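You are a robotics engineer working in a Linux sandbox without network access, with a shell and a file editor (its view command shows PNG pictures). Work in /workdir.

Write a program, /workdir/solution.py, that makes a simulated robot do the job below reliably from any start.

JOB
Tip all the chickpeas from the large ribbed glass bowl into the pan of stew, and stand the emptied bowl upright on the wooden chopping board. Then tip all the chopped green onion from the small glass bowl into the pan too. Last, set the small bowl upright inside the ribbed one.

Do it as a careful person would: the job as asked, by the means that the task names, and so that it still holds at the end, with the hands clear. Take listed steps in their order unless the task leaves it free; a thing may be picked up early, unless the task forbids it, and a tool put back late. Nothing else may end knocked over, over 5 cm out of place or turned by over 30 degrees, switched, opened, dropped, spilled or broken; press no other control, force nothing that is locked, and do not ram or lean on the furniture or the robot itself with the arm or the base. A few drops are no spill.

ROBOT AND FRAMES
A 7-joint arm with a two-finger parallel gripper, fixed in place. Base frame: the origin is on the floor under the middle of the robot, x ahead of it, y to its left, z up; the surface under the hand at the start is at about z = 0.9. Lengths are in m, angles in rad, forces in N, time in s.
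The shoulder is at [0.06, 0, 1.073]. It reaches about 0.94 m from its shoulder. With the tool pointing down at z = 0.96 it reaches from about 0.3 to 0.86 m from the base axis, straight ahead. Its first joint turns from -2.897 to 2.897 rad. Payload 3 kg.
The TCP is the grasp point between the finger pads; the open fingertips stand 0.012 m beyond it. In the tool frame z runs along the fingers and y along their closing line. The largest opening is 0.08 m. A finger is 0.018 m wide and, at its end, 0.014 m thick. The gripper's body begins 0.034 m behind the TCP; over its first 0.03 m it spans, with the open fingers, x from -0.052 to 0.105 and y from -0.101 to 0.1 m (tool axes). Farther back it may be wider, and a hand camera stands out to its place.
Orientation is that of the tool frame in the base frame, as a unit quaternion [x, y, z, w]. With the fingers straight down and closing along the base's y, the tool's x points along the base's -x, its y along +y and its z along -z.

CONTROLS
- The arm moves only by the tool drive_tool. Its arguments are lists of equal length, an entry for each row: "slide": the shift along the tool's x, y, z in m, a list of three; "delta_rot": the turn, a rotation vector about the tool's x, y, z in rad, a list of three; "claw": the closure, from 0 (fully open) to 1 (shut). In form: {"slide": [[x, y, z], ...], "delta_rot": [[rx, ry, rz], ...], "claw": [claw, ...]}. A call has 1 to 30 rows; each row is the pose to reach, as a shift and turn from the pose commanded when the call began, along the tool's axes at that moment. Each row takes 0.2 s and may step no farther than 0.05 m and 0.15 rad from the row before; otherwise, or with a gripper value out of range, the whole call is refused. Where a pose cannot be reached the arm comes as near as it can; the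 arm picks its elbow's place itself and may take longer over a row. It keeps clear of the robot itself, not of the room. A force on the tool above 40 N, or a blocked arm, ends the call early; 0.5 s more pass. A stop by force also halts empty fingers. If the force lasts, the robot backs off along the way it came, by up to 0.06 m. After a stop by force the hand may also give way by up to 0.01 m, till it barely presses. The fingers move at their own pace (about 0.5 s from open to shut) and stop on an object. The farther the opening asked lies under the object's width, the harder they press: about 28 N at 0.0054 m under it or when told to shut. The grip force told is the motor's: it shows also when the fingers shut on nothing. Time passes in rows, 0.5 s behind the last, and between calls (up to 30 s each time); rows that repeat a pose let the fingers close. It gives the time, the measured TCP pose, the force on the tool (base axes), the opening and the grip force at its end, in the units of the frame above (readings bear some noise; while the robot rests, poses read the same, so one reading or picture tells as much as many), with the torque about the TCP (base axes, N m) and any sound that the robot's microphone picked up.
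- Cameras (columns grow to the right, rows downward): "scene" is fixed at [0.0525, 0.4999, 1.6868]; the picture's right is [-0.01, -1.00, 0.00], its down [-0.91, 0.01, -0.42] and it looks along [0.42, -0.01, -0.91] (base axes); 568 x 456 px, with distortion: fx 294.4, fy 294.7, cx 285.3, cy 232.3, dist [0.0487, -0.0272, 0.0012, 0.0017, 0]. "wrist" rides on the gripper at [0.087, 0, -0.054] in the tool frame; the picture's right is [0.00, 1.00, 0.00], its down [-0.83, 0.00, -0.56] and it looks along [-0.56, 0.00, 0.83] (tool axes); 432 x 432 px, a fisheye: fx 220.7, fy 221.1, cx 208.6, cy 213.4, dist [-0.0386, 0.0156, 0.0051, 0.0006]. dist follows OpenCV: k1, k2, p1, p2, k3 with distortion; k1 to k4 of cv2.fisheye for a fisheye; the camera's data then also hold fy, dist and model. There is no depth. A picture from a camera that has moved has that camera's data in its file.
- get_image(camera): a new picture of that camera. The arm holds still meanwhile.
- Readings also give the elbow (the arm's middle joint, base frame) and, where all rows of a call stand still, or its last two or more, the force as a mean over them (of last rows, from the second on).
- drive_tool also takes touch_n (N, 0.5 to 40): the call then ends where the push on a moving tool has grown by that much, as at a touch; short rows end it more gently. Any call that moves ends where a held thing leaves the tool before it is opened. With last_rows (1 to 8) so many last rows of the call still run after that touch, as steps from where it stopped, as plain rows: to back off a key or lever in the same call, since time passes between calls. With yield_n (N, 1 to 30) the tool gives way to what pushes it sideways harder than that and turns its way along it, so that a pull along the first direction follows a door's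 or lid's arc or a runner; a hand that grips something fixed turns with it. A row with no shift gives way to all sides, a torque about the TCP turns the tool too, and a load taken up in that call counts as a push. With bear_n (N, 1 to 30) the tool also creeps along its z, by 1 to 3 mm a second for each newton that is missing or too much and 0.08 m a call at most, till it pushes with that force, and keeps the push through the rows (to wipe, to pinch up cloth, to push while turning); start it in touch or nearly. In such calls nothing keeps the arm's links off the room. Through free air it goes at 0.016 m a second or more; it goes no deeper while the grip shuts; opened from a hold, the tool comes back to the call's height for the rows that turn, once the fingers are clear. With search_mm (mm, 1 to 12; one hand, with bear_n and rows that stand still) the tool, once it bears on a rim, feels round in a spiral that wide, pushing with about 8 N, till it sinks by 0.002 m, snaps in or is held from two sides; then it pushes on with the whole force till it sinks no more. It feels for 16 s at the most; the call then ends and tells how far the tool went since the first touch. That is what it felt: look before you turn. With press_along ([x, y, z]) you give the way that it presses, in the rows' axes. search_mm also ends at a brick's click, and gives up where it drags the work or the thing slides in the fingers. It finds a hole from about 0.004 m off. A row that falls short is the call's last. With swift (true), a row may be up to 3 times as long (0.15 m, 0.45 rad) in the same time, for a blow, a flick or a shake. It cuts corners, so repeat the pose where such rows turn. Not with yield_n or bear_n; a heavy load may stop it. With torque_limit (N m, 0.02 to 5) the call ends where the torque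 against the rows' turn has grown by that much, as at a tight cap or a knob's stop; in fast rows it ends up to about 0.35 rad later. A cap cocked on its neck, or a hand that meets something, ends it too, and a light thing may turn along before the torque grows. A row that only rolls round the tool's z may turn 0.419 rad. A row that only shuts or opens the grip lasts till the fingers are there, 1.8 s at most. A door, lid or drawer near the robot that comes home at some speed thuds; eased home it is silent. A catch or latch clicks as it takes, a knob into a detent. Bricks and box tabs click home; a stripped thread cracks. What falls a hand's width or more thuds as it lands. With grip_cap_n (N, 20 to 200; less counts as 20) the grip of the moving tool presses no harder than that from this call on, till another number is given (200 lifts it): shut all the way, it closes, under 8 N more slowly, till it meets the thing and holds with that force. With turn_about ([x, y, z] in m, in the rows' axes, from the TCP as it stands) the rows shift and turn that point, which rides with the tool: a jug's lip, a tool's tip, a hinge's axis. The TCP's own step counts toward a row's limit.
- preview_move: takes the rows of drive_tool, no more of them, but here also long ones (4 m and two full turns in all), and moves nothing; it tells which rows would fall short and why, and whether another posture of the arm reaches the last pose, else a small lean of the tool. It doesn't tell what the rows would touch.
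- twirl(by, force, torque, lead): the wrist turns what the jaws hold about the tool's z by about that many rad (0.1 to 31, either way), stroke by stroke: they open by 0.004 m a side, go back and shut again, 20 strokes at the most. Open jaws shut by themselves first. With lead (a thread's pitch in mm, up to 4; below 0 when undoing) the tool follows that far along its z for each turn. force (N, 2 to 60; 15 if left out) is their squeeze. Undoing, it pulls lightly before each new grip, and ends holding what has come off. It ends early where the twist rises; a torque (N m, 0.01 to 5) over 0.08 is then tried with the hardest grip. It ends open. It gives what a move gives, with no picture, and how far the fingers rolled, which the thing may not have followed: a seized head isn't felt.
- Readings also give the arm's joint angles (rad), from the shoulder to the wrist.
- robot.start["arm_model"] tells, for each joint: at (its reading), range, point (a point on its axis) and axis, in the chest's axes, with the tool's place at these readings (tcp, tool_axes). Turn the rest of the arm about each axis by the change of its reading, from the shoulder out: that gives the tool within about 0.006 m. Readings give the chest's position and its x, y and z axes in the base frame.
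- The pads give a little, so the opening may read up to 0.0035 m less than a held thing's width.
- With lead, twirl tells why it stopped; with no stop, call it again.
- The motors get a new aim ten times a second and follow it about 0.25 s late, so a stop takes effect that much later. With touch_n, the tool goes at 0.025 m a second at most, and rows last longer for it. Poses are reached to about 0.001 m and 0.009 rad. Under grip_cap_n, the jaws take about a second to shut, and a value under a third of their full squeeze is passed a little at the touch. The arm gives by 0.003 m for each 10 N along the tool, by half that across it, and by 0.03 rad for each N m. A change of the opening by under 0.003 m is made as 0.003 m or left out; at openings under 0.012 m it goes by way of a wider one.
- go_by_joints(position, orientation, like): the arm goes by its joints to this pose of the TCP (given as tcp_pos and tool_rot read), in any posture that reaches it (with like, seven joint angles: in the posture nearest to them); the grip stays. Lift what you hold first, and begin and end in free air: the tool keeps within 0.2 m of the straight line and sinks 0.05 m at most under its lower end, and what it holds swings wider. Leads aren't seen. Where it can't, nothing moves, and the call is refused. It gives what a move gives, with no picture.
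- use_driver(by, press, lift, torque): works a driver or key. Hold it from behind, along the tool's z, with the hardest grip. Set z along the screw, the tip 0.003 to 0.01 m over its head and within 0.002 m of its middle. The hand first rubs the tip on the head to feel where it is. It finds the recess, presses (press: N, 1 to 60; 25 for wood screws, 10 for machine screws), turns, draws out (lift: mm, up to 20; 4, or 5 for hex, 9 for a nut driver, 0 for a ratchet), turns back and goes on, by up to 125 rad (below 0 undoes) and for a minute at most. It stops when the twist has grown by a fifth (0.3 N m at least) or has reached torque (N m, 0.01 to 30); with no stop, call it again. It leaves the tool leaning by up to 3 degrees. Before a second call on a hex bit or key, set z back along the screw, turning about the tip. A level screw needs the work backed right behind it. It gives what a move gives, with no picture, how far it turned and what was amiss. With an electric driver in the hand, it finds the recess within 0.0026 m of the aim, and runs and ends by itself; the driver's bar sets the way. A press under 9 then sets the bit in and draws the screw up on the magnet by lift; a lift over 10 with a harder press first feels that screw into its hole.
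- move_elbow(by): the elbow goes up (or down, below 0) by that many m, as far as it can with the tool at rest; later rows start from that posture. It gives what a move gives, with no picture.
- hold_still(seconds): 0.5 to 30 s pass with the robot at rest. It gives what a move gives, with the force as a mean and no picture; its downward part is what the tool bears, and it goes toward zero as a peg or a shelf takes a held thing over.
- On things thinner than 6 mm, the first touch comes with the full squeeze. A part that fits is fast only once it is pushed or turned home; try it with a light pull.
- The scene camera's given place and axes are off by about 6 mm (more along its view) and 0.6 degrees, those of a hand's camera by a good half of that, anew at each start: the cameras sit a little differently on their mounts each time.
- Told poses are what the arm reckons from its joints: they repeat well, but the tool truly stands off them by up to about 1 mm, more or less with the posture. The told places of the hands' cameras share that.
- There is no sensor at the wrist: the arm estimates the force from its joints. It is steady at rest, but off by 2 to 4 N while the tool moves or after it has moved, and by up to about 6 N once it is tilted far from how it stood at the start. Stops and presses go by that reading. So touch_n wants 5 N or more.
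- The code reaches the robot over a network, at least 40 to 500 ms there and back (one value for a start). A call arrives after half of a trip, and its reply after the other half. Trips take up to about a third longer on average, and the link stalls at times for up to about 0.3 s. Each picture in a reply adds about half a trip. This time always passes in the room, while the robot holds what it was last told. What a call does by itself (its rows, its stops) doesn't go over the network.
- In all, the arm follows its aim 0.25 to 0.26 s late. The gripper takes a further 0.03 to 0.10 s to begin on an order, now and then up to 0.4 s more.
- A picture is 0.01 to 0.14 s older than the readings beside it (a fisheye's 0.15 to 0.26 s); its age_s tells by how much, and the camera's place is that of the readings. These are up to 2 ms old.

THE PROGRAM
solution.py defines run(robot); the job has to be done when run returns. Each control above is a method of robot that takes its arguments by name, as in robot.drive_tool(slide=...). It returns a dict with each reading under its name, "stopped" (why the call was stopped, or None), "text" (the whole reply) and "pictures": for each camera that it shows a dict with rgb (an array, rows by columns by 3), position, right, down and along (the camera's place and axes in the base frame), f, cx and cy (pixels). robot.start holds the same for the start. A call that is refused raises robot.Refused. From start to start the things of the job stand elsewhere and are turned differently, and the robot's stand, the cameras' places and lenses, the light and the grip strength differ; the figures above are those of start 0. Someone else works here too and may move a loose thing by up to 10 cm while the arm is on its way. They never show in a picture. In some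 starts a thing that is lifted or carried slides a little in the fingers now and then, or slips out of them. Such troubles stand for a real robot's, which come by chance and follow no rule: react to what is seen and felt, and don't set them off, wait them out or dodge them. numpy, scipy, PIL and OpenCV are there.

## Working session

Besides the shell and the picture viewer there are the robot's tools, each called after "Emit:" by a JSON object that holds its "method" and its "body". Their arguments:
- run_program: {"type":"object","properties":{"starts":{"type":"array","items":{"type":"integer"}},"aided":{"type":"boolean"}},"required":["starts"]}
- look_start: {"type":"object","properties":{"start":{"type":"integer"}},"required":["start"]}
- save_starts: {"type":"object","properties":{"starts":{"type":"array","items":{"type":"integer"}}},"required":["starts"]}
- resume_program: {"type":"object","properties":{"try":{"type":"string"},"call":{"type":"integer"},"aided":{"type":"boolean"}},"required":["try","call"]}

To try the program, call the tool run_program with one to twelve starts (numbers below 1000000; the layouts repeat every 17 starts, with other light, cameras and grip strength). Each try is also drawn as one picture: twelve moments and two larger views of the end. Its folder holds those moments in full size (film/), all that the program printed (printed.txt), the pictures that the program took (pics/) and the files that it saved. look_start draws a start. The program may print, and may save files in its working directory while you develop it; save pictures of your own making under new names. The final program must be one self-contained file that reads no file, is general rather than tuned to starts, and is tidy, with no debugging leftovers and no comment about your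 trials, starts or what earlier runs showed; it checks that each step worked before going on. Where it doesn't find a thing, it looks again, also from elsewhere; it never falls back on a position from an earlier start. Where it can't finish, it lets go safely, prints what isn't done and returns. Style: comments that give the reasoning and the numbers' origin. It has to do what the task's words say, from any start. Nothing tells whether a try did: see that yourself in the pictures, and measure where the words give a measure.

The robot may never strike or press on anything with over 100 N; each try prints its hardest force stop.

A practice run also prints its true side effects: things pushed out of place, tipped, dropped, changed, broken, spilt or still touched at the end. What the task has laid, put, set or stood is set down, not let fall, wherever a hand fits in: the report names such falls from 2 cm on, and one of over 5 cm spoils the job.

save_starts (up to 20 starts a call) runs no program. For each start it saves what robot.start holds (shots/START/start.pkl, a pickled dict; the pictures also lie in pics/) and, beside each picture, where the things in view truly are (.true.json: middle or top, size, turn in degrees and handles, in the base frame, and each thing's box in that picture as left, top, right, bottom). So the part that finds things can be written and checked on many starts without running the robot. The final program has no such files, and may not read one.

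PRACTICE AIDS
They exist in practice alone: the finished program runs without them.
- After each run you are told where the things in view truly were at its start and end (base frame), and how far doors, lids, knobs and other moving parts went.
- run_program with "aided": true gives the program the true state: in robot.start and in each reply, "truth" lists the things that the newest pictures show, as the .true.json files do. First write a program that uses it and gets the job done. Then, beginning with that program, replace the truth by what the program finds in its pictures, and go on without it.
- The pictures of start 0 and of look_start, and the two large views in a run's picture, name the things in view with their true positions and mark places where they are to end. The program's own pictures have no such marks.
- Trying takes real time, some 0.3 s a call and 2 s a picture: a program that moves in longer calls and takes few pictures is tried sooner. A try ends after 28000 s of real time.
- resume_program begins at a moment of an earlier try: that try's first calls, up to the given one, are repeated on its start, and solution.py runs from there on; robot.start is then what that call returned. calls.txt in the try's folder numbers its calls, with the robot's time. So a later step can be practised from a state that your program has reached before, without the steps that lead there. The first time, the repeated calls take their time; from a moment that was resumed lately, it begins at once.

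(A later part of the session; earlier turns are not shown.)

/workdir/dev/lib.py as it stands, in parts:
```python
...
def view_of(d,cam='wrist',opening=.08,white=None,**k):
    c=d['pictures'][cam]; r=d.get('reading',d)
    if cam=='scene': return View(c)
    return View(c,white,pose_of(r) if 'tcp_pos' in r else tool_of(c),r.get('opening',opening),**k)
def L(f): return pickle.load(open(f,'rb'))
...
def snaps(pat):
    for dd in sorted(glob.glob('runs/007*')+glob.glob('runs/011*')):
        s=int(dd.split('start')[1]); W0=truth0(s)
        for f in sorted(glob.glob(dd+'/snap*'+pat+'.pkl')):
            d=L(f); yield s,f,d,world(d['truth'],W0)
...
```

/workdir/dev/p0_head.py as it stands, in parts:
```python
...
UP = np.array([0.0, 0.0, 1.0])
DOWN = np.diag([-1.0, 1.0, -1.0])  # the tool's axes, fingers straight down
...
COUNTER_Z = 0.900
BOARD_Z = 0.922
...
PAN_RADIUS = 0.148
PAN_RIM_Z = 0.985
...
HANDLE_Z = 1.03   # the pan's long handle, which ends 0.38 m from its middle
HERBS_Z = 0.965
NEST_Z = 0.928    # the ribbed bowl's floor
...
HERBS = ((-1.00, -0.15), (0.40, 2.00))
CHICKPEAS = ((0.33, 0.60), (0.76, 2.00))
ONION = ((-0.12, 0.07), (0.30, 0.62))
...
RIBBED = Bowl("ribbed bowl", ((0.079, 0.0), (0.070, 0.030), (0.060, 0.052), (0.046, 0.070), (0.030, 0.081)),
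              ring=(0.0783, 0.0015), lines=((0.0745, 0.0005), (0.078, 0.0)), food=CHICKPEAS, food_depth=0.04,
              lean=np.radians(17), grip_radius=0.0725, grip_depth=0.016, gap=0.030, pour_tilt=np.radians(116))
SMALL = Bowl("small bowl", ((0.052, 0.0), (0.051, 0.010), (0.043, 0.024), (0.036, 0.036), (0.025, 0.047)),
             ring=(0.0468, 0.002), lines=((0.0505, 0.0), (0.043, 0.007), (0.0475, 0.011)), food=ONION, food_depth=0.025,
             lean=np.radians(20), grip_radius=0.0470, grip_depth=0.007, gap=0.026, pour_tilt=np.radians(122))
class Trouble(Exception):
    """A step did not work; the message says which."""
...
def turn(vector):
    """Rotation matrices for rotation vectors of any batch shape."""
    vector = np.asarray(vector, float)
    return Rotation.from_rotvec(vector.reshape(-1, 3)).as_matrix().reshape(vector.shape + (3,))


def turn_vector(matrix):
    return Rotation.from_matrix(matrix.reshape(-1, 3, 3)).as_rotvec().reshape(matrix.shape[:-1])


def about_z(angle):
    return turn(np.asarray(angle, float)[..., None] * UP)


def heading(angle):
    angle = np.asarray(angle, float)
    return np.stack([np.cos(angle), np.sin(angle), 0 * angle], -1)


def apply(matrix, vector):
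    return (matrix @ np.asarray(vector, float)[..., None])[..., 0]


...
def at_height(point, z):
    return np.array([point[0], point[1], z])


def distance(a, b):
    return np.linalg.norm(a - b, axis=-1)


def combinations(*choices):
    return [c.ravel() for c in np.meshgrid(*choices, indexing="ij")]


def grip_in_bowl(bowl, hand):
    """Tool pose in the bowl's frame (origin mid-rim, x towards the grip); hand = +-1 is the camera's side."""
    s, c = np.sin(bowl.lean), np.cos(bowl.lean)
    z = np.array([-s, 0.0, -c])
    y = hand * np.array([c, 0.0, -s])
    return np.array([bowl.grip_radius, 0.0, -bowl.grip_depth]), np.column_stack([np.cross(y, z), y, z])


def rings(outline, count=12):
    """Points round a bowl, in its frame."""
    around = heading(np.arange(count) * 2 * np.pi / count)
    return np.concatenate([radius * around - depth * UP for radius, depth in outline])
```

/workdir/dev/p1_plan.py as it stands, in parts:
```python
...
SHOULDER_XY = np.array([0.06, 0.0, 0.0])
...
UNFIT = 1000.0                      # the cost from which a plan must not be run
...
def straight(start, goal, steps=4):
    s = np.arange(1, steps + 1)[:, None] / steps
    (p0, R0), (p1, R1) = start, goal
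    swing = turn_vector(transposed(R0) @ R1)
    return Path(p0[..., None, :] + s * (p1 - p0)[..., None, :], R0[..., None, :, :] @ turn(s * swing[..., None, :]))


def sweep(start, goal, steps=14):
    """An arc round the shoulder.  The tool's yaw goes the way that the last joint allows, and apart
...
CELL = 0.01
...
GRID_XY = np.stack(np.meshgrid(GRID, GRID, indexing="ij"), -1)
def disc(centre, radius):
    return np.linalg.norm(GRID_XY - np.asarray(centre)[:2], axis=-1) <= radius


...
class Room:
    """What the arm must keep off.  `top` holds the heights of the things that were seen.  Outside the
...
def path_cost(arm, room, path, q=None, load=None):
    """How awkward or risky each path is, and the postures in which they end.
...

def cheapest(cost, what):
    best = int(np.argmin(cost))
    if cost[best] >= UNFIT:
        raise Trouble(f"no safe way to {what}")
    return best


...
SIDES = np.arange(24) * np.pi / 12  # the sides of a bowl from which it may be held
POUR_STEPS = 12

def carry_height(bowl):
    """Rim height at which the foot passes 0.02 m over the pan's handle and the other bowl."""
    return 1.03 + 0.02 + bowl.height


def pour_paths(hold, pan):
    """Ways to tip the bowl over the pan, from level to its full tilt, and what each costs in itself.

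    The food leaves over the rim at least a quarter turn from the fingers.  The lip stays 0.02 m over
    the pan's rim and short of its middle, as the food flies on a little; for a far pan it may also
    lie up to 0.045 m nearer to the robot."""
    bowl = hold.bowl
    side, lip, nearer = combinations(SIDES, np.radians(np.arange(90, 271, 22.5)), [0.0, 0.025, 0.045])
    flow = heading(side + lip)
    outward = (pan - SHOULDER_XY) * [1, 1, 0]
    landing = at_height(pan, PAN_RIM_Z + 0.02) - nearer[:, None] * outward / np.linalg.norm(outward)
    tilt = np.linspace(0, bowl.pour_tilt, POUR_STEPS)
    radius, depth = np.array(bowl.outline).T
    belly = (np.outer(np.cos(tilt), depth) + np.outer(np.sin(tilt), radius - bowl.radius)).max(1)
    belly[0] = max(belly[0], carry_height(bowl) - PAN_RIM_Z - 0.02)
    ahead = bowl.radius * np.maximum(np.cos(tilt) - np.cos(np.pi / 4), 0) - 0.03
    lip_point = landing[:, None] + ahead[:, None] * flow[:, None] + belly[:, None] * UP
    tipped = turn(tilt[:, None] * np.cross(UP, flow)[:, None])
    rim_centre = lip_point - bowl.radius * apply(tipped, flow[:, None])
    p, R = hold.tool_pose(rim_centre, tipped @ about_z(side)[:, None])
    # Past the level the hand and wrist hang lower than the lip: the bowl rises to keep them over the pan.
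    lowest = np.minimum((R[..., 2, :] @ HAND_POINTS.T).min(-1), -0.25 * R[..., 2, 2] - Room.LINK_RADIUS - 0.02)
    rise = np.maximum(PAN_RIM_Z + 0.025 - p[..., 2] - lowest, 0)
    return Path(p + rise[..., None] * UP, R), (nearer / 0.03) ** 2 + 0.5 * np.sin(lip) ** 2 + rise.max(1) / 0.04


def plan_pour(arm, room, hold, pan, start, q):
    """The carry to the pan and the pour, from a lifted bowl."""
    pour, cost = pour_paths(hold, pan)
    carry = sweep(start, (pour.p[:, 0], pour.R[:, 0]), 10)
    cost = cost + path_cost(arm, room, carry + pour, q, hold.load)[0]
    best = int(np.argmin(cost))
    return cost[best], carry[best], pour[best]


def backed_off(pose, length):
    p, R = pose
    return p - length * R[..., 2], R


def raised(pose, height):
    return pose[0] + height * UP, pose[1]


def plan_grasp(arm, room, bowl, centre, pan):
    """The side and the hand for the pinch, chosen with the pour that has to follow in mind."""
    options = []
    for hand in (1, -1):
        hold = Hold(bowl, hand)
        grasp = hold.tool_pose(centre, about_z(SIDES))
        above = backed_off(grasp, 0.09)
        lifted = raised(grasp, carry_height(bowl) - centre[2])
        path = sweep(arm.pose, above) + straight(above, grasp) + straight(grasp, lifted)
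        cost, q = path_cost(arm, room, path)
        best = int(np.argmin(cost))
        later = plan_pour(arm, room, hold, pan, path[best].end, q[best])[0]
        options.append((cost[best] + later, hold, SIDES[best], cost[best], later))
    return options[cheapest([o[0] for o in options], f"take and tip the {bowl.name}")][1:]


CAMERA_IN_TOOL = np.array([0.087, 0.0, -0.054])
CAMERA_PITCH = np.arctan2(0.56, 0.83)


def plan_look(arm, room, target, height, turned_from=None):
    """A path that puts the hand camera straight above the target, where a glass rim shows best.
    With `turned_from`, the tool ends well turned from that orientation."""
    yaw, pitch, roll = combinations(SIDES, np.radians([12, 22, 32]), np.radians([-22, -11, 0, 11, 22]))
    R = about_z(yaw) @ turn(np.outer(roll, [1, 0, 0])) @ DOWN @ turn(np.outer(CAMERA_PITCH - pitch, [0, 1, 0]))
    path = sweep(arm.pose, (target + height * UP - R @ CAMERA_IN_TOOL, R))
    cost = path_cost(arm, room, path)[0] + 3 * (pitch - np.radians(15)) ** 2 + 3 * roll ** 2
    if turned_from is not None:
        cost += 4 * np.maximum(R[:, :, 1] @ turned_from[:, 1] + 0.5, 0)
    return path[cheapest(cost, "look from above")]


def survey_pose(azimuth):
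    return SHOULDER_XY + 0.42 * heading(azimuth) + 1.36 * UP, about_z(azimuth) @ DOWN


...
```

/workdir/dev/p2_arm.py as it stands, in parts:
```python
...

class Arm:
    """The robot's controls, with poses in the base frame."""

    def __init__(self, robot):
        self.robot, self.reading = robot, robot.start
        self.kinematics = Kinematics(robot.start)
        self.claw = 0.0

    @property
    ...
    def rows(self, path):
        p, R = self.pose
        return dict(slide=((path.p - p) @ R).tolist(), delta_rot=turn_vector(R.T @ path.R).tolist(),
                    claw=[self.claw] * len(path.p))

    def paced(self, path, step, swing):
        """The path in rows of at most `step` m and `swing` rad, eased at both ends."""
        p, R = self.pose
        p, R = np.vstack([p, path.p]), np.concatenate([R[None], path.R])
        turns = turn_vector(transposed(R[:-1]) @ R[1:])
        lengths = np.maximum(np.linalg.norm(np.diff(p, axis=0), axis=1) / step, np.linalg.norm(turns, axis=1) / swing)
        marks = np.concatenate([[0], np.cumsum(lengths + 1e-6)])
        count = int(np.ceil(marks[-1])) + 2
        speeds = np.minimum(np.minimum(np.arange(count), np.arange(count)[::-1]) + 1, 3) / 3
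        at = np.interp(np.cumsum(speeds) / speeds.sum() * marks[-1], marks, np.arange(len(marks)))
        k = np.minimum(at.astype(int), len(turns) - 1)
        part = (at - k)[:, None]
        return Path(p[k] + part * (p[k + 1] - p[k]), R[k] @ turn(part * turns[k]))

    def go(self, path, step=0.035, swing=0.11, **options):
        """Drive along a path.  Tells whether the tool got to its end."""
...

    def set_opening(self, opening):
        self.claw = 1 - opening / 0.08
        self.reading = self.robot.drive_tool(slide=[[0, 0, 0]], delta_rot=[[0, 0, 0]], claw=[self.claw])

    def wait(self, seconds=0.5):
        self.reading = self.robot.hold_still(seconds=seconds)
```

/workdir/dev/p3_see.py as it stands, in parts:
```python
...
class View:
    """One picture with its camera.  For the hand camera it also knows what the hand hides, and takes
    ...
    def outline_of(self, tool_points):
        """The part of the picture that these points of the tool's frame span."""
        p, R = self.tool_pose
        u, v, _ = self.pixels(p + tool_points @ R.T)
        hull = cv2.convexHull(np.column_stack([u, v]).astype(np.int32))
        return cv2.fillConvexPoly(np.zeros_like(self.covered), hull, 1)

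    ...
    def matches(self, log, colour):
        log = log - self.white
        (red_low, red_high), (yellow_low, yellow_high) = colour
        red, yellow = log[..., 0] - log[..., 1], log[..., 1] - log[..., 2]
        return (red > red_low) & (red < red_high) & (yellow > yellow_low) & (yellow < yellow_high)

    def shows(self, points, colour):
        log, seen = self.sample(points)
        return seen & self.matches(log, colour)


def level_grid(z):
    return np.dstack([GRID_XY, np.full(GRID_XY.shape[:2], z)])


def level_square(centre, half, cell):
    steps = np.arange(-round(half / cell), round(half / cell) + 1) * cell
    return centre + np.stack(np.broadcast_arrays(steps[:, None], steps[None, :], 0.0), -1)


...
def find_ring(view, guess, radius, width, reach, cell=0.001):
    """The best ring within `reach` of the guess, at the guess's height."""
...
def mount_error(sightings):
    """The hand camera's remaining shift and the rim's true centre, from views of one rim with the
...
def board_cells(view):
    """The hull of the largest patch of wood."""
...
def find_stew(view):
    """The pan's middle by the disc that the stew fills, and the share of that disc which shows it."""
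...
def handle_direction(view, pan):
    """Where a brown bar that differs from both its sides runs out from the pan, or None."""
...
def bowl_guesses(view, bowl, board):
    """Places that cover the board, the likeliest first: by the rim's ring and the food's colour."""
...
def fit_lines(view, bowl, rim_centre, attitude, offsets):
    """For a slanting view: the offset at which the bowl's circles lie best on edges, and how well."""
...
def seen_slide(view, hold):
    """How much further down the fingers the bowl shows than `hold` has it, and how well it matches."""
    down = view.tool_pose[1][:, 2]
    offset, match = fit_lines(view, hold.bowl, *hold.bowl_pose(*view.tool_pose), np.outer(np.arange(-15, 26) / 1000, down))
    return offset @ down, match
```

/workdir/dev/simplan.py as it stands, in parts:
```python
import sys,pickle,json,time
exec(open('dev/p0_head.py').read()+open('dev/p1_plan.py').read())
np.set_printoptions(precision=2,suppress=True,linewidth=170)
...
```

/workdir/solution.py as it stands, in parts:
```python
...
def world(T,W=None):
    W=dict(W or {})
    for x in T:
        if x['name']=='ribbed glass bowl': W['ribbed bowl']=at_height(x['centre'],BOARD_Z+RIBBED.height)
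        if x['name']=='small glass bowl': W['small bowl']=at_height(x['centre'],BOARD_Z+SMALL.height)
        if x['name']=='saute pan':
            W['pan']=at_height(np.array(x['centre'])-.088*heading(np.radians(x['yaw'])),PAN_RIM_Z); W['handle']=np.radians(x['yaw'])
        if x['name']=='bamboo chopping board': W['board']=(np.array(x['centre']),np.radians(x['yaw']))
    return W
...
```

```bash
cd /workdir && python - <<'E'
s=open('dev/p1_plan.py').read()
a=s.index('def cheapest'); b=s.index('SIDES = ')
s=s[:a]+'''def cheapest(arm, paths, cost, what):
    """Index of the cheapest path that the robot, which also knows its own body, finds within reach."""
    for best in np.argsort(cost)[:12]:
        if cost[best] < UNFIT and arm.can_follow(paths[best]):
            return best
    raise Trouble(f"there is no safe way to {what}")


class Hold:
    """A bowl in the fingers: the tool's pose in the bowl's frame."""

    def __init__(self, bowl, hand):
        self.bowl = bowl
        self.pinch, self.R = grip_in_bowl(bowl, hand)
        self.slide = 0.0  # how far the bowl has slid down the fingers
        self.bias = 0.0   # the slide that the camera reported before any could happen

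    @property
    def p(self):
        return self.pinch - self.slide * self.R[:, 2]

    def tool_pose(self, rim_centre, attitude):
        return rim_centre + apply(attitude, self.p), attitude @ self.R

    def bowl_pose(self, p, R):
        attitude = R @ self.R.T
        return p - apply(attitude, self.p), attitude

    def in_tool(self, outline, count):
        return (rings(outline, count) - self.p) @ self.R

    @property
    def load(self):
        return self.in_tool(self.bowl.outline[::2], 8)


'''+s[b:]
a=s.index('def carry_height'); b=s.index('def pour_paths')
s=s[:a].rstrip('\n')+'''
CARRY_Z = HANDLE_Z + 0.02  # a carried bowl's foot passes over the pan's handle and the other bowl
LIFT = CARRY_Z - BOARD_Z
STAND_OFF = 0.09           # from this far back along the fingers the camera sees all of the rim


'''+s[b:]
s=s.replace("carry_height(bowl) - PAN_RIM_Z - 0.02)","CARRY_Z + bowl.height - PAN_RIM_Z - 0.02)")
a=s.index('def plan_pour'); b=s.index('def backed_off')
s=s[:a]+'''def pour_options(arm, room, hold, pan, start, q):
    """Each carry to the pan with its pour, from a lifted bowl, and their costs."""
    pours, cost = pour_paths(hold, pan)
    paths = sweep(start, (pours.p[:, 0], pours.R[:, 0])) + pours
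    return paths, cost + path_cost(arm, room, paths, q, hold.load)[0]


def plan_pour(arm, room, hold, pan):
    paths, cost = pour_options(arm, room, hold, pan, arm.pose, arm.joints)
    path = paths[cheapest(arm, paths, cost, f"tip the {hold.bowl.name}")]
    return path[:-POUR_STEPS], path[-POUR_STEPS:]


'''+s[b:]
a=s.index('def plan_grasp'); b=s.index('CAMERA_IN_TOOL =')
s=s[:a]+'''def plan_grasp(arm, room, bowl, centre, pan):
    """The hold and the tool's pose for the pinch, chosen with the pour that has to follow in mind."""
    options, paths, costs = [], [], []
    for hand in (1, -1):
        hold = Hold(bowl, hand)
        grasp = hold.tool_pose(centre, about_z(SIDES))
        above = backed_off(grasp, STAND_OFF)
        path = sweep(arm.pose, above) + straight(above, grasp) + straight(grasp, raised(grasp, LIFT))
        cost, q = path_cost(arm, room, path)
        best = np.argmin(cost)
        costs += list(cost + pour_options(arm, room, hold, pan, path[best].end, q[best])[1].min())
        paths += [path[k] for k in range(len(SIDES))]
        options += [(hold, pose) for pose in zip(*grasp)]
    return options[cheapest(arm, paths, costs, f"take and tip the {bowl.name}")]


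def plan_set_down(arm, room, hold, foot_centres, attitudes):
    """The carry to above the cheapest of these bowl poses, and that pose's rim centre and attitude."""
    rim_centres = foot_centres + hold.bowl.height * attitudes[..., 2]
    down = hold.tool_pose(rim_centres, attitudes)
    carries = sweep(arm.pose, raised(down, LIFT))
    paths = carries + straight(raised(down, LIFT), down)
    best = cheapest(arm, paths, path_cost(arm, room, paths)[0], f"set the {hold.bowl.name} down")
    return carries[best], rim_centres[best], attitudes[best]


'''+s[b:]
a=s.index('def plan_look'); b=s.index('def survey_pose')
s=s[:a]+'''def plan_look(arm, room, target, load=None, turned_from=None):
    """A path that puts the hand camera straight above the target, where a glass rim shows best.
    With `turned_from`, the tool ends well turned from that orientation."""
    yaw, pitch, roll = combinations(SIDES, np.radians([12, 22, 32]), np.radians([-22, -11, 0, 11, 22]))
    R = about_z(yaw) @ turn(np.outer(roll, [1, 0, 0])) @ DOWN @ turn(np.outer(CAMERA_PITCH - pitch, [0, 1, 0]))
    paths = sweep(arm.pose, (target + LOOK_HEIGHT * UP - R @ CAMERA_IN_TOOL, R))
    cost = path_cost(arm, room, paths, load=load)[0] + 3 * (pitch - np.radians(15)) ** 2 + 3 * roll ** 2
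    if turned_from is not None:
        cost += 4 * np.maximum(R[:, :, 1] @ turned_from[:, 1] + 0.5, 0)
    return paths[cheapest(arm, paths, cost, "look from above")]


def azimuth_of(point):
    return float(np.arctan2(point[1], point[0] - SHOULDER_XY[0]))
'''
s=s.replace("CAMERA_PITCH = np.arctan2(0.56, 0.83)\n","CAMERA_PITCH = np.arctan2(0.56, 0.83)\nLOOK_HEIGHT = 0.2  # about 1 mm a pixel, with a bowl that was moved by 0.1 m still in view\n")
open('dev/p1_plan.py','w').write(s)

s=open('dev/p2_arm.py').read()
s=s.replace('''    def paced(''','''    def can_follow(self, path):
        return "would fall short" not in self.robot.preview_move(**self.rows(path))["text"]

    def paced(''')
s=s.replace('''    def set_opening(''','''    def go_straight(self, goal, *pace, **options):
        return self.go(straight(self.pose, goal), *pace, **options)

    def go_to_survey(self, azimuth):
        """Fingers down over the near side of the counter, with the elbow up and all joints mid-range."""
        if self.pose[0][2] < SURVEY_Z - 0.02:
            self.go_straight((at_height(self.pose[0], SURVEY_Z), self.pose[1]))  # as far as the posture allows
        self.reading = self.robot.go_by_joints(
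            position=(SHOULDER_XY + 0.42 * heading(azimuth) + SURVEY_Z * UP).tolist(),
            orientation=Rotation.from_matrix(about_z(azimuth) @ DOWN).as_quat().tolist(),
            like=[azimuth, -0.25, 0.0, 1.6, 0.0, 1.8, 0.0])

    def set_opening(''')
s=s.replace('''class Arm:''','''SURVEY_Z = 1.36  # over the tallest things by more than go_by_joints may sink


class Arm:''')
open('dev/p2_arm.py','w').write(s)
E
cat > dev/p4_job.py <<'E'


# ---------------------------------------------------------------- the job

TRIES = 8              # of each step, with new grips and second pours counted in
SHUT_EMPTY = 0.0018    # either bowl's wall keeps the jaws 0.003 m or more apart
SHUT_ON_MORE = 0.009   # wider than either wall: food or leaves are pinched too
SEARCH_REACH = 0.13    # a thing may be moved by 0.1 m
NEST_TILT = np.radians(13)  # held level, the small bowl would bring the hand 9 mm into the ribbed rim


class Cook:
    """The steps of the job, and what has been seen of the room.  A step that meets trouble raises it,
    and is taken up again from what is then in the fingers and in view."""

    def __init__(self, robot):
        self.robot, self.arm = robot, Arm(robot)
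        pictures = robot.start["pictures"]
        self.overviews = [View(pictures["scene"]), View(pictures["wrist"], tool_pose=self.arm.pose)]
        self.white, self.shift = None, np.zeros(3)
        self.surveyed = False
        self.board = self.herbs = self.handles = self.pan = None
        self.blocked = np.zeros(GRID_XY.shape[:2], bool)  # where a bowl would not go down
        self.guesses, self.places = {}, {}
        self.hold = None
        self.tipped = {RIBBED: None, SMALL: None}  # the view that followed each bowl's pour
        self.pours, self.new_grips = {RIBBED: 0, SMALL: 0}, {RIBBED: 0, SMALL: 0}

    # Looking

    def look(self):
        """A picture from the hand at rest: it is up to 0.26 s older than the pose that comes with it."""
        self.arm.wait(0.5)
        self.check_fingers()
        picture = self.robot.get_image(camera="wrist")["pictures"]["wrist"]
        view = View(picture, self.white, self.arm.pose, self.arm.reading["opening"], self.shift)
        if self.hold:
            self.follow_slide(view)
            view.covered = view.outline_of(self.hold.in_tool(self.hold.bowl.outline, 24))
        return view

    def search(self, glimpse, enough, what):
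        """A view from high up that shows a thing well: from where it was glimpsed, else from all round."""
        hints = sorted((glimpse(view) for view in self.overviews[-4:]), key=lambda hint: -hint[1])
        hints = [azimuth_of(place) for place, quality in hints if quality > 0.1]
        round_about = [azimuth_of(self.arm.pose[0]), 0.0, 0.7, 1.4, -0.7, -1.4, 2.0, -2.0]
        tried = []
        while hints or round_about:
            azimuth = float(np.clip((hints or round_about).pop(0), -2.0, 2.0))  # beyond stands the camera pole
            if any(abs(azimuth - other) < 0.15 for other in tried):
                continue
            tried.append(azimuth)
            self.arm.go_to_survey(azimuth)
            self.white = None
            view = self.look()
            self.white = view.white
            self.overviews.append(view)
            place, quality = glimpse(view)
            if quality > enough:
                return view, place
            if quality > 0.1:
                hints.insert(0, azimuth_of(place))
        raise Trouble(f"the {what} is not to be seen")

    def survey(self):
        view, self.pan = self.search(glimpse_pan, 0.7, "pan")
        direction = handle_direction(view, self.pan)
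        view, _ = self.search(glimpse_board, 0.8, "chopping board")
        self.board = board_cells(view)
        self.herbs = ndimage.binary_closing(view.shows(level_grid(0.94), HERBS), np.ones((3, 3))) & self.board
        if direction is None:  # then it may point anywhere but over the board, where it would have shown
            self.handles = disc(self.pan, 0.40) & ~self.board & ~disc(self.pan, PAN_RADIUS)
        else:
            self.handles = np.any([disc(self.pan + out * heading(direction), 0.025) for out in np.arange(0.15, 0.38, 0.01)], 0)
        self.helper = disc(self.pan, 0.22) if direction is None else disc(self.pan - 0.17 * heading(direction), 0.05)
        for bowl in (RIBBED, SMALL):
            self.guesses[bowl] = bowl_guesses(view, bowl, self.board)
            self.places.setdefault(bowl, self.guesses[bowl][0])
        self.surveyed = True

    def room(self, *ignored):
        top = np.full(GRID_XY.shape[:2], COUNTER_Z + 0.01, np.float32)
        top[self.board] = BOARD_Z + 0.005
        top[self.herbs] = HERBS_Z
        top[self.helper] = PAN_RIM_Z + 0.01
        top[disc(self.pan, PAN_RADIUS)] = PAN_RIM_Z
        top[self.handles] = HANDLE_Z
        for bowl, place in self.places.items():
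            if bowl not in ignored and not (self.hold and self.hold.bowl is bowl):
                top[disc(place, bowl.radius)] = place[2]
        top[disc((0, 0), 0.2)] = 0.8  # the robot's own stand
        return Room(top, self.board | disc(self.pan, 0.19))

    def sight(self, bowl, guess, turned_from=None):
        """A view from straight above the bowl's rim with its ring, or None if no rim is near the guess.
        From there a rim scores about 0.8, and 0.45 or more from the side."""
        for _ in range(3):
            self.move(plan_look(self.arm, self.room(), guess, self.hold and self.hold.load, turned_from))
            view = self.look()
            ring = find_ring(view, guess, *bowl.ring, SEARCH_REACH)
            if distance(ring.centre, guess) < 0.03 and ring.score > 0.55:
                return view, ring
            if ring.score < 0.4:
                return None
            guess = ring.centre
        return None

    def locate(self, bowl):
        for guess in [self.places[bowl]] + self.guesses[bowl]:
            sighting = self.sight(bowl, guess)
            if sighting:
                self.places[bowl] = sighting[1].centre
                return sighting
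        raise Trouble(f"the {bowl.name} is not to be seen upright on the board")

    def measure(self, bowl):
        """The rim's centre to about 2 mm.  The camera's mount may be off by 10 mm; a second view with
        the tool turned shows that error from the other side."""
        first = self.locate(bowl)
        second = self.sight(bowl, first[1].centre, turned_from=first[0].tool_pose[1])
        if not second or distance(first[1].centre, second[1].centre) > 0.03:
            raise Trouble(f"the {bowl.name} does not stay in one place")
        error, self.places[bowl] = mount_error([first, second])
        self.shift = self.shift + error
        return self.places[bowl]

    # Holding

    def move(self, path, *pace, **options):
        arrived = self.arm.go(path, *pace, **options)
        self.check_fingers()
        if not arrived:
            raise Trouble(f"the arm did not arrive ({self.arm.reading['stopped'] or 'out of reach'})")

    def check_fingers(self):
        if self.hold and self.arm.reading["opening"] < SHUT_EMPTY:
            bowl, self.hold = self.hold.bowl, None
            raise Trouble(f"the {bowl.name} slipped out of the fingers")

    def follow_slide(self, view):
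        slide, match = seen_slide(view, self.hold)
        if match > 0.35:
            self.hold.slide += slide - self.hold.bias

    def take(self, bowl):
        centre = self.measure(bowl)
        hold, grasp = plan_grasp(self.arm, self.room(bowl), bowl, centre, self.pan)
        self.arm.claw = claw_for(bowl.gap)
        self.move(sweep(self.arm.pose, backed_off(grasp, STAND_OFF)))
        # The fingers clear the wall by 10 mm a side, so the bowl must still be where it was measured.
        offsets = level_square(np.zeros(3), 0.02, 0.002).reshape(-1, 3)
        offset, match = fit_lines(self.look(), bowl, centre, np.eye(3), offsets)
        if match < 0.38 or np.linalg.norm(offset) > 0.009:
            raise Trouble(f"the {bowl.name} has been moved")
        if not self.arm.go_straight(grasp, 0.005, touch_n=8):
            self.arm.go_straight(backed_off(self.arm.pose, STAND_OFF))
            raise Trouble(f"something is in the fingers' way at the {bowl.name}")
        self.arm.set_opening(0)
        hold.bias, match = seen_slide(self.look(), hold)
        if not SHUT_EMPTY < self.arm.reading["opening"] < SHUT_ON_MORE or match < 0.3 or abs(hold.bias) > 0.009:
            self.release(bowl)
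            raise Trouble(f"the fingers missed the {bowl.name}'s wall")
        self.hold = hold
        self.move(straight(self.arm.pose, raised(grasp, LIFT)), 0.015)

    def release(self, bowl):
        self.hold = None
        self.arm.set_opening(bowl.gap)
        self.arm.go_straight(backed_off(self.arm.pose, 0.12))

    def insist_on_firm_hold(self):
        """A bowl that has slid by a third of the pinched depth could fall in the pour: grip it anew."""
        bowl = self.hold.bowl
        if self.hold.slide > (bowl.grip_depth + 0.012) / 3 and self.new_grips[bowl] < 3:
            self.new_grips[bowl] += 1
            self.put_down()
            raise Trouble(f"the {bowl.name} slides in the fingers")

    def lower(self, rim_centre, attitude):
        """Down till the bowl bears on something.  Tells whether that is at the height expected."""
        for touch in (5, 9):  # the force estimate drifts by up to 4 N, so the lighter touch may be false
            pose = self.hold.tool_pose(rim_centre, attitude)
            high = self.arm.pose[0][2] > pose[0][2] + 0.014
            if not high or self.arm.go_straight(raised(pose, 0.012), 0.005, touch_n=touch):
                self.arm.go_straight(raised(pose, -0.008), 0.0015, touch_n=touch)
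            self.look()  # it may have slid on the way
            if self.hold.bowl_pose(*self.arm.pose)[0][2] < rim_centre[2] + 0.007:
                return True
        return False

    def put_down(self):
        """Stand the bowl on the board: where it came from, or as near as there is room all round."""
        bowl = self.hold.bowl
        other = SMALL if bowl is RIBBED else RIBBED
        bare = self.board & ~self.herbs & ~self.blocked & ~disc(self.places[other], other.radius)
        free = GRID_XY[ndimage.distance_transform_edt(bare) * CELL > RIBBED.radius]
        if not len(free):
            raise Trouble("there is no room on the board")
        spot = at_height(free[np.argmin(distance(free, self.places[bowl][:2]))], BOARD_Z)
        carry, rim_centre, attitude = plan_set_down(self.arm, self.room(), self.hold, spot, about_z(SIDES))
        self.move(carry, 0.025, 0.08)
        self.places[bowl] = rim_centre
        if not self.lower(rim_centre, attitude):
            self.blocked |= disc(spot, 0.02)
            raise Trouble(f"something lies under the {bowl.name}")
        self.release(bowl)

    # The steps

    def pour(self, bowl):
        if not self.hold:
            self.take(bowl)
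        self.look()
        self.insist_on_firm_hold()
        carry, tipping = plan_pour(self.arm, self.room(), self.hold, self.pan)
        self.move(carry, 0.025, 0.08)
        pan, share = find_stew(self.look())
        self.insist_on_firm_hold()
        if share < 0.12 or distance(pan, self.pan) > 0.03:  # this view places the pan to 15 mm
            self.put_down()
            raise Trouble("the pan has been moved")
        # Nothing leaves either bowl under 45 degrees; from there on slowly, so that it drops and doesn't fly.
        whole = self.arm.go(tipping[1:5], 0.02, 0.07) and self.arm.go(tipping[5:], 0.01, 0.035)
        self.arm.wait(1.0)
        self.check_fingers()
        reached = np.argmin(np.linalg.norm(turn_vector(self.arm.pose[1].T @ tipping.R), axis=1))
        self.move(tipping[reached::-1])
        if not whole:
            raise Trouble(f"the {bowl.name} could not be tipped all the way")
        self.pours[bowl] += 1
        self.tipped[bowl] = self.look()

    def insist_on_empty(self, bowl, food_left):
        if food_left and self.pours[bowl] < 3:
            self.tipped[bowl] = None
            raise Trouble(f"food is left in the {bowl.name}")
        if food_left:
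            print(f"Not done: something stays in the {bowl.name}, however it is tipped.")

    def empty_ribbed_bowl(self):
        if not self.tipped[RIBBED]:
            self.pour(RIBBED)
        if self.hold:
            self.put_down()
        view, ring = self.locate(RIBBED)
        self.insist_on_empty(RIBBED, chickpeas_left(view, ring.centre))

    def empty_and_nest_small_bowl(self):
        if not self.tipped[SMALL]:
            self.pour(SMALL)
        if not self.hold:
            self.take(SMALL)
        # Tilted towards the bowl, the hand stays over the ribbed rim.  The foot's far edge lands first,
        # 21 mm from the middle, and the foot then settles within 4 mm of it.
        attitudes = about_z(SIDES) @ turn([0, -NEST_TILT, 0])
        for _ in range(3):
            outer = self.places[RIBBED]
            feet = at_height(outer, NEST_Z) - 0.021 * heading(SIDES) + SMALL.outline[-1][0] * attitudes[..., 0]
            carry, rim_centre, attitude = plan_set_down(self.arm, self.room(RIBBED), self.hold, feet, attitudes)
            self.move(carry, 0.025, 0.08)
            view = self.look()
            ring = find_ring(view, outer, *RIBBED.ring, SEARCH_REACH)
            if ring.score > 0.5 and distance(ring.centre, outer) < 0.006:
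                break
            self.places[RIBBED] = ring.centre if ring.score > 0.5 else self.locate(RIBBED)[1].centre
        else:
            raise Trouble("the ribbed bowl does not stay in one place")
        self.insist_on_empty(SMALL, onion_left(self.hold, self.tipped[SMALL], view))
        if not self.lower(rim_centre, attitude):
            raise Trouble("the small bowl does not go down into the ribbed one")
        # There is little room between the two walls, and the rim sinks off the fingers as they rise.
        self.hold = None
        self.arm.set_opening(0.013)
        self.move(straight(self.arm.pose, raised(self.arm.pose, 0.025)), 0.005)
        self.move(straight(self.arm.pose, raised(self.arm.pose, 0.1)))
        view, outer = self.locate(RIBBED)
        inner = find_ring(view, at_height(outer.centre, NEST_Z + SMALL.height), *SMALL.ring, 0.03)
        if inner.score < 0.5 or distance(inner.centre[:2], outer.centre[:2]) > 0.02:
            raise Trouble("the small bowl is not upright in the ribbed one")

    def back_away(self):
        """Up to carrying height, with the bowl if one is held."""
        if self.hold and self.arm.reading["opening"] < SHUT_EMPTY:
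            self.hold = None
        rim_z = self.hold.bowl_pose(*self.arm.pose)[0][2] - self.hold.bowl.height if self.hold else self.arm.pose[0][2] - 0.1
        if rim_z < CARRY_Z - 0.01:
            self.arm.go_straight(raised(self.arm.pose, CARRY_Z - rim_z), 0.015)
        if not self.hold:
            self.arm.set_opening(0.08)

    def attempt(self, step):
        for tries_left in reversed(range(TRIES)):
            try:
                if not self.surveyed:
                    self.survey()
                return step()
            except (Trouble, self.robot.Refused) as trouble:
                if not tries_left:
                    raise
                print(f"Trying again: {trouble}.")
                self.back_away()
                self.surveyed = bool(self.hold)  # with a free hand, look the room over anew

    def give_up(self):
        """Stand a held bowl on the board.  If even that fails, it is safer kept than dropped."""
        for _ in range(3):
            try:
                self.back_away()
                if self.hold:
                    self.put_down()
            except (Trouble, self.robot.Refused):
                continue
            return


def run(robot):
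    cook = Cook(robot)
    steps = [(cook.empty_ribbed_bowl, "tipping the chickpeas into the pan and standing their bowl on the board"),
             (cook.empty_and_nest_small_bowl, "tipping the onion into the pan and setting its bowl in the ribbed one")]
    for done, (step, _) in enumerate(steps):
        try:
            cook.attempt(step)
        except (Trouble, robot.Refused) as trouble:
            cook.give_up()
            print(f"Not done, as {trouble}: " + "; ".join(name for _, name in steps[done:]) + ".")
            break
    cook.arm.go_straight(raised(cook.arm.pose, 0.1))
E
cat >> dev/p3_see.py <<'E'


def chickpeas_left(view, rim_centre):
    points = level_square(at_height(rim_centre, NEST_Z + 0.008), 0.04, 0.001)
    found = ndimage.binary_opening(view.shows(points, CHICKPEAS), np.ones((5, 5)))
    return found.sum() > 60


def onion_left(hold, *views):
    floor = hold.in_tool(hold.bowl.outline[2:], 24)
    found = np.all([view.matches(view.log, ONION) & (view.outline_of(floor) > 0) for view in views], 0)
    return ndimage.binary_opening(found, np.ones((4, 4))).sum() > 60
E
python - <<'E'
s=open('/workdir/dev/p2_arm.py').read()
s=s.replace("self.claw = 1 - opening / 0.08","self.claw = claw_for(opening)").replace('''class Arm:''','''def claw_for(opening):
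    return 1 - opening / 0.08


class Arm:''')
open('/workdir/dev/p2_arm.py','w').write(s)
E
cat > dev/build.sh <<'E'
#!/bin/bash
cd /workdir; cat dev/p0_head.py dev/p1_plan.py dev/p2_arm.py dev/p3_see.py dev/p4_job.py "$@" > solution.py; python -m py_compile solution.py && wc -l solution.py
E
chmod +x dev/build.sh; dev/build.sh dev/spy.py
cat > dev/t14.py <<'E'
exec(open('dev/lib.py').read())
SH=L('/tmp/SH.pkl'); WH=L('/tmp/WH.pkl')
V=lambda s,d,o: view_of(d,opening=o,white=WH[s],shift=SH[s])
for pat in ('r_empty','r_look1'): print([chickpeas_left(V(s,d,.03),W[RIBBED.name]) for s,f,d,W in snaps(pat)])
for p1,p2 in (('s_back','s_overnest'),('s_lift','s_over')):
  print([onion_left(Hold(SMALL,d['hand']),V(s,d,.004),V(s,d2,.004)) for (s,f,d,W),(_,_,d2,_) in zip(snaps(p1),snaps(p2))])
E
python dev/t14.py
```

```text
1112 solution.py
[np.False_, np.False_, np.False_, np.False_, np.False_, np.False_, np.False_, np.False_, np.False_, np.False_, np.False_, np.False_]
[np.True_, np.True_, np.True_, np.True_, np.True_, np.True_, np.True_, np.True_, np.True_, np.True_, np.True_, np.True_]
[np.False_, np.False_, np.False_, np.False_, np.False_, np.False_, np.False_, np.False_, np.False_, np.False_, np.False_, np.False_]
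[np.True_, np.True_, np.True_, np.True_, np.True_, np.True_, np.True_, np.True_, np.True_, np.True_, np.True_, np.True_]
```

Emit:
{"method": "run_program", "body": {"starts": [0,2,7,11], "aided": true}}

```text
start 0: the program ran to its end; ended at 171 s after 95 calls; force stops 0; side effects: none; picture: runs/013_start0/film.png
truly, at the start (base frame, m): ribbed glass bowl middle [0.494, 0.118, 0.963], turned -112.0 degrees; saute pan middle [0.378, 0.724, 0.966], turned 34.0 degrees; bamboo chopping board middle [0.68, 0.265, 0.911], turned -122.0 degrees; small glass bowl middle [0.692, 0.367, 0.946], turned -122.0 degrees; chickpea bowl top [0.494, 0.118, 0.928], turned -112.0 degrees
truly, at the end (base frame, m): ribbed glass bowl middle [0.499, 0.12, 0.963], turned -111.0 degrees; saute pan middle [0.378, 0.724, 0.966], turned 33.0 degrees; bamboo chopping board middle [0.68, 0.265, 0.911], turned -122.0 degrees; small glass bowl middle [0.499, 0.124, 0.952], turned 70.0 degrees; chickpea bowl top [0.499, 0.12, 0.928], turned -111.0 degrees; slotted wooden spatula middle [0.499, -0.013, 0.929], turned -29.0 degrees
  # 89 163.8 MOVED small glass bowl [-0.003  0.007 -0.004] tilt 0 tcp dist 0.07

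start 2: the program ran to its end; ended at 381 s after 222 calls; force stops 0; side effects: none; picture: runs/013_start2/film.png
truly, at the start (base frame, m): ribbed glass bowl middle [0.791, -0.264, 0.963], turned 6.0 degrees; saute pan middle [0.68, 0.345, 0.966], turned -11.0 degrees; bamboo chopping board middle [0.573, -0.172, 0.911], turned -4.0 degrees; small glass bowl middle [0.477, -0.211, 0.946], turned -4.0 degrees; chickpea bowl top [0.791, -0.264, 0.928], turned 6.0 degrees
truly, at the end (base frame, m): ribbed glass bowl middle [0.791, -0.26, 0.963], turned -21.0 degrees; saute pan middle [0.68, 0.345, 0.966], turned -12.0 degrees; bamboo chopping board middle [0.573, -0.172, 0.911], turned -4.0 degrees; small glass bowl middle [0.786, -0.252, 0.952], turned 90.0 degrees; chickpea bowl top [0.791, -0.26, 0.928], turned -21.0 degrees; slotted wooden spatula middle [0.903, -0.197, 0.929], turned 89.0 degrees
truly, parts that move: pepper mill head turns from 0 (shut) to 360 (open) degrees: -0 at the start, -0 to -0 on the way, -0 at the end
  # 80 138.9 SLID small  [ 1. -0.  6.] tilt 102 z 1.07 open 0.0031
  # 87 156.3 SLID small  [-1.  2. 12.] tilt 15 z 1.075 open 0.0028
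  # 91 STOP stopped in row 22: the held thing left the tool; the commanded pose is now the measured one
  # 91 163.6 SLID small  [ 2. 13. 21.] tilt 0 z 0.952 open 0.0
Trying again: the small bowl slipped out of the fingers.
  # 93 167.5 SLID small  [ -1.  16. 129.] tilt 0 z 0.952 open 0.0
  # 95 170.6 out of reach row 3 (row 3: the arm is stretched; short by 0.013 m and 0.0 rad) [-0.314, 0.791, 0.101, 0.548, -0.166, 1.716, -0.798]
Trying again: there is no safe way to take and tip the small bowl.
Trying again: there is no safe way to take and tip the small bowl.
Trying again: there is no safe way to take and tip the small bowl.
Trying again: there is no safe way to take and tip the small bowl.
Trying again: there is no safe way to take and tip the small bowl.
Trying again: there is no safe way to take and tip the small bowl.
Not done, as there is no safe way to take and tip the small bowl: tipping the onion into the pan and setting its bowl in the ribbed one.

start 7: the program ran to its end; ended at 106 s after 145 calls; force stops 0; side effects: none; picture: runs/013_start7/film.png
truly, at the start (base frame, m): ribbed glass bowl middle [0.5, 0.152, 0.963], turned -80.0 degrees; saute pan middle [0.67, -0.145, 0.966], turned 168.0 degrees; bamboo chopping board middle [0.579, 0.375, 0.911], turned -90.0 degrees; small glass bowl middle [0.534, 0.468, 0.946], turned -90.0 degrees; chickpea bowl top [0.5, 0.152, 0.928], turned -80.0 degrees; pepper mill head middle [0.483, -0.472, 1.177], turned to -0.0 degrees (shut 0.0, open 360.0); balsamic vinegar bottle stopper middle [0.695, -0.476, 1.193], turned -90.0 degrees; lid middle [0.568, -0.392, 0.986], turned 150.0 degrees; olive oil bottle stopper middle [0.64, -0.549, 1.193], turned -90.0 degrees; pepper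 mill middle [0.483, -0.472, 1.025], turned -90.0 degrees; minus key middle [0.382, -0.228, 0.904], slid to -0.0 (shut 0.0, open 0.002); salt jar middle [0.568, -0.392, 0.945], turned 150.0 degrees; plus key middle [0.382, -0.272, 0.904], slid to -0.0 (shut 0.0, open 0.002); front zone key middle [0.382, -0.128, 0.904], slid to -0.0 (shut 0.0, open 0.002); teaspoon middle [0.642, -0.424, 0.962], turned -129.0 degrees; rear zone key middle [0.382, -0.082, 0.904], slid to -0.0 (shut 0.0, open 0.002)
truly, at the end (base frame, m): ribbed glass bowl middle [0.502, 0.152, 0.963], turned -80.0 degrees; saute pan middle [0.67, -0.145, 0.966], turned 168.0 degrees; bamboo chopping board middle [0.579, 0.375, 0.911], turned -90.0 degrees; small glass bowl middle [0.534, 0.468, 0.946], turned -90.0 degrees; chickpea bowl top [0.502, 0.152, 0.928], turned -80.0 degrees; slotted wooden spatula middle [0.574, 0.044, 0.929], turned 3.0 degrees; phone middle [0.298, 0.408, 0.905], turned -88.0 degrees; hob power key middle [0.382, -0.036, 0.904], slid to -0.0 (shut 0.0, open 0.002)
truly, parts that move: pepper mill head turns from 0 (shut) to 360 (open) degrees: -0 at the start, -0 to -0 on the way, -0 at the end; minus key slides from 0 (shut) to 2 (open) mm: -0 at the start, -0 to -0 on the way, -0 at the end; plus key slides from 0 (shut) to 2 (open) mm: -0 at the start, -0 to -0 on the way, -0 at the end; front zone key slides from 0 (shut) to 2 (open) mm: -0 at the start, -0 to -0 on the way, -0 at the end; rear zone key slides from 0 (shut) to 2 (open) mm: -0 at the start, -0 to -0 on the way, -0 at the end; hob power key slides from 0 (shut) to 2 (open) mm: -0 at the start, -0 to -0 on the way, -0 at the end
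Trying again: there is no safe way to tip the ribbed bowl.
Trying again: there is no safe way to tip the ribbed bowl.
Trying again: there is no safe way to tip the ribbed bowl.
Trying again: there is no safe way to tip the ribbed bowl.
Trying again: there is no safe way to tip the ribbed bowl.
Trying again: there is no safe way to tip the ribbed bowl.
Trying again: there is no safe way to tip the ribbed bowl.
Not done, as there is no safe way to tip the ribbed bowl: tipping the chickpeas into the pan and standing their bowl on the board; tipping the onion into the pan and setting its bowl in the ribbed one.

start 11: the program ran to its end; ended at 20 s after 25 calls; force stops 0; side effects: none; picture: runs/013_start11/film.png
truly, at the start (base frame, m): ribbed glass bowl middle [0.281, 0.497, 0.963], turned -35.0 degrees; saute pan middle [0.612, 0.407, 0.966], turned -146.0 degrees; bamboo chopping board middle [0.179, 0.71, 0.911], turned -45.0 degrees; small glass bowl middle [0.082, 0.744, 0.946], turned -45.0 degrees; chickpea bowl top [0.281, 0.497, 0.928], turned -35.0 degrees; phone middle [-0.043, 0.535, 0.905], turned -43.0 degrees
truly, at the end (base frame, m): ribbed glass bowl middle [0.281, 0.497, 0.963], turned -35.0 degrees; saute pan middle [0.612, 0.407, 0.966], turned -146.0 degrees; bamboo chopping board middle [0.179, 0.71, 0.911], turned -45.0 degrees; small glass bowl middle [0.082, 0.744, 0.946], turned -45.0 degrees; chickpea bowl top [0.281, 0.497, 0.928], turned -35.0 degrees; phone middle [-0.043, 0.535, 0.905], turned -43.0 degrees
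  # 1 1.1 out of reach row 1 (row 1: the arm would meet the robot's body; short by 0.006 m and 0.0 rad) [1.543, -0.475, 0.267, 2.093, 0.12, 1.508, 1.773]
Trying again: it found no way there; nothing moved.
  # 4 3.6 out of reach row 1 (row 1: the arm would meet the robot's body; short by 0.01 m and 0.0 rad) [1.543, -0.475, 0.267, 2.093, 0.12, 1.508, 1.773]
Trying again: it found no way there; nothing moved.
  # 7 6.0 out of reach row 1 (row 1: the arm would meet the robot's body; short by 0.01 m and 0.0 rad) [1.543, -0.475, 0.267, 2.093, 0.12, 1.508, 1.773]
Trying again: it found no way there; nothing moved.
  # 10 8.4 out of reach row 1 (row 1: the arm would meet the robot's body; short by 0.01 m and 0.0 rad) [1.543, -0.475, 0.267, 2.093, 0.12, 1.508, 1.773]
Trying again: it found no way there; nothing moved.
  # 13 10.8 out of reach row 1 (row 1: the arm would meet the robot's body; short by 0.01 m and 0.0 rad) [1.543, -0.475, 0.267, 2.093, 0.12, 1.508, 1.773]
Trying again: it found no way there; nothing moved.
  # 16 13.2 out of reach row 1 (row 1: the arm would meet the robot's body; short by 0.01 m and 0.0 rad) [1.543, -0.475, 0.267, 2.093, 0.12, 1.508, 1.773]
Trying again: it found no way there; nothing moved.
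  # 19 15.5 out of reach row 1 (row 1: the arm would meet the robot's body; short by 0.01 m and 0.0 rad) [1.543, -0.475, 0.267, 2.093, 0.12, 1.508, 1.773]
Trying again: it found no way there; nothing moved.
  # 22 17.9 out of reach row 1 (row 1: the arm would meet the robot's body; short by 0.01 m and 0.0 rad) [1.543, -0.475, 0.267, 2.093, 0.12, 1.508, 1.773]
Not done, as it found no way there; nothing moved: tipping the chickpeas into the pan and standing their bowl on the board; tipping the onion into the pan and setting its bowl in the ribbed one.
  # 25 20.0 out of reach row 1 (row 1: the arm would meet the robot's body; short by 0.011 m and 0.0 rad) [1.543, -0.475, 0.267, 2.093, 0.12, 1.508, 1.773]
```

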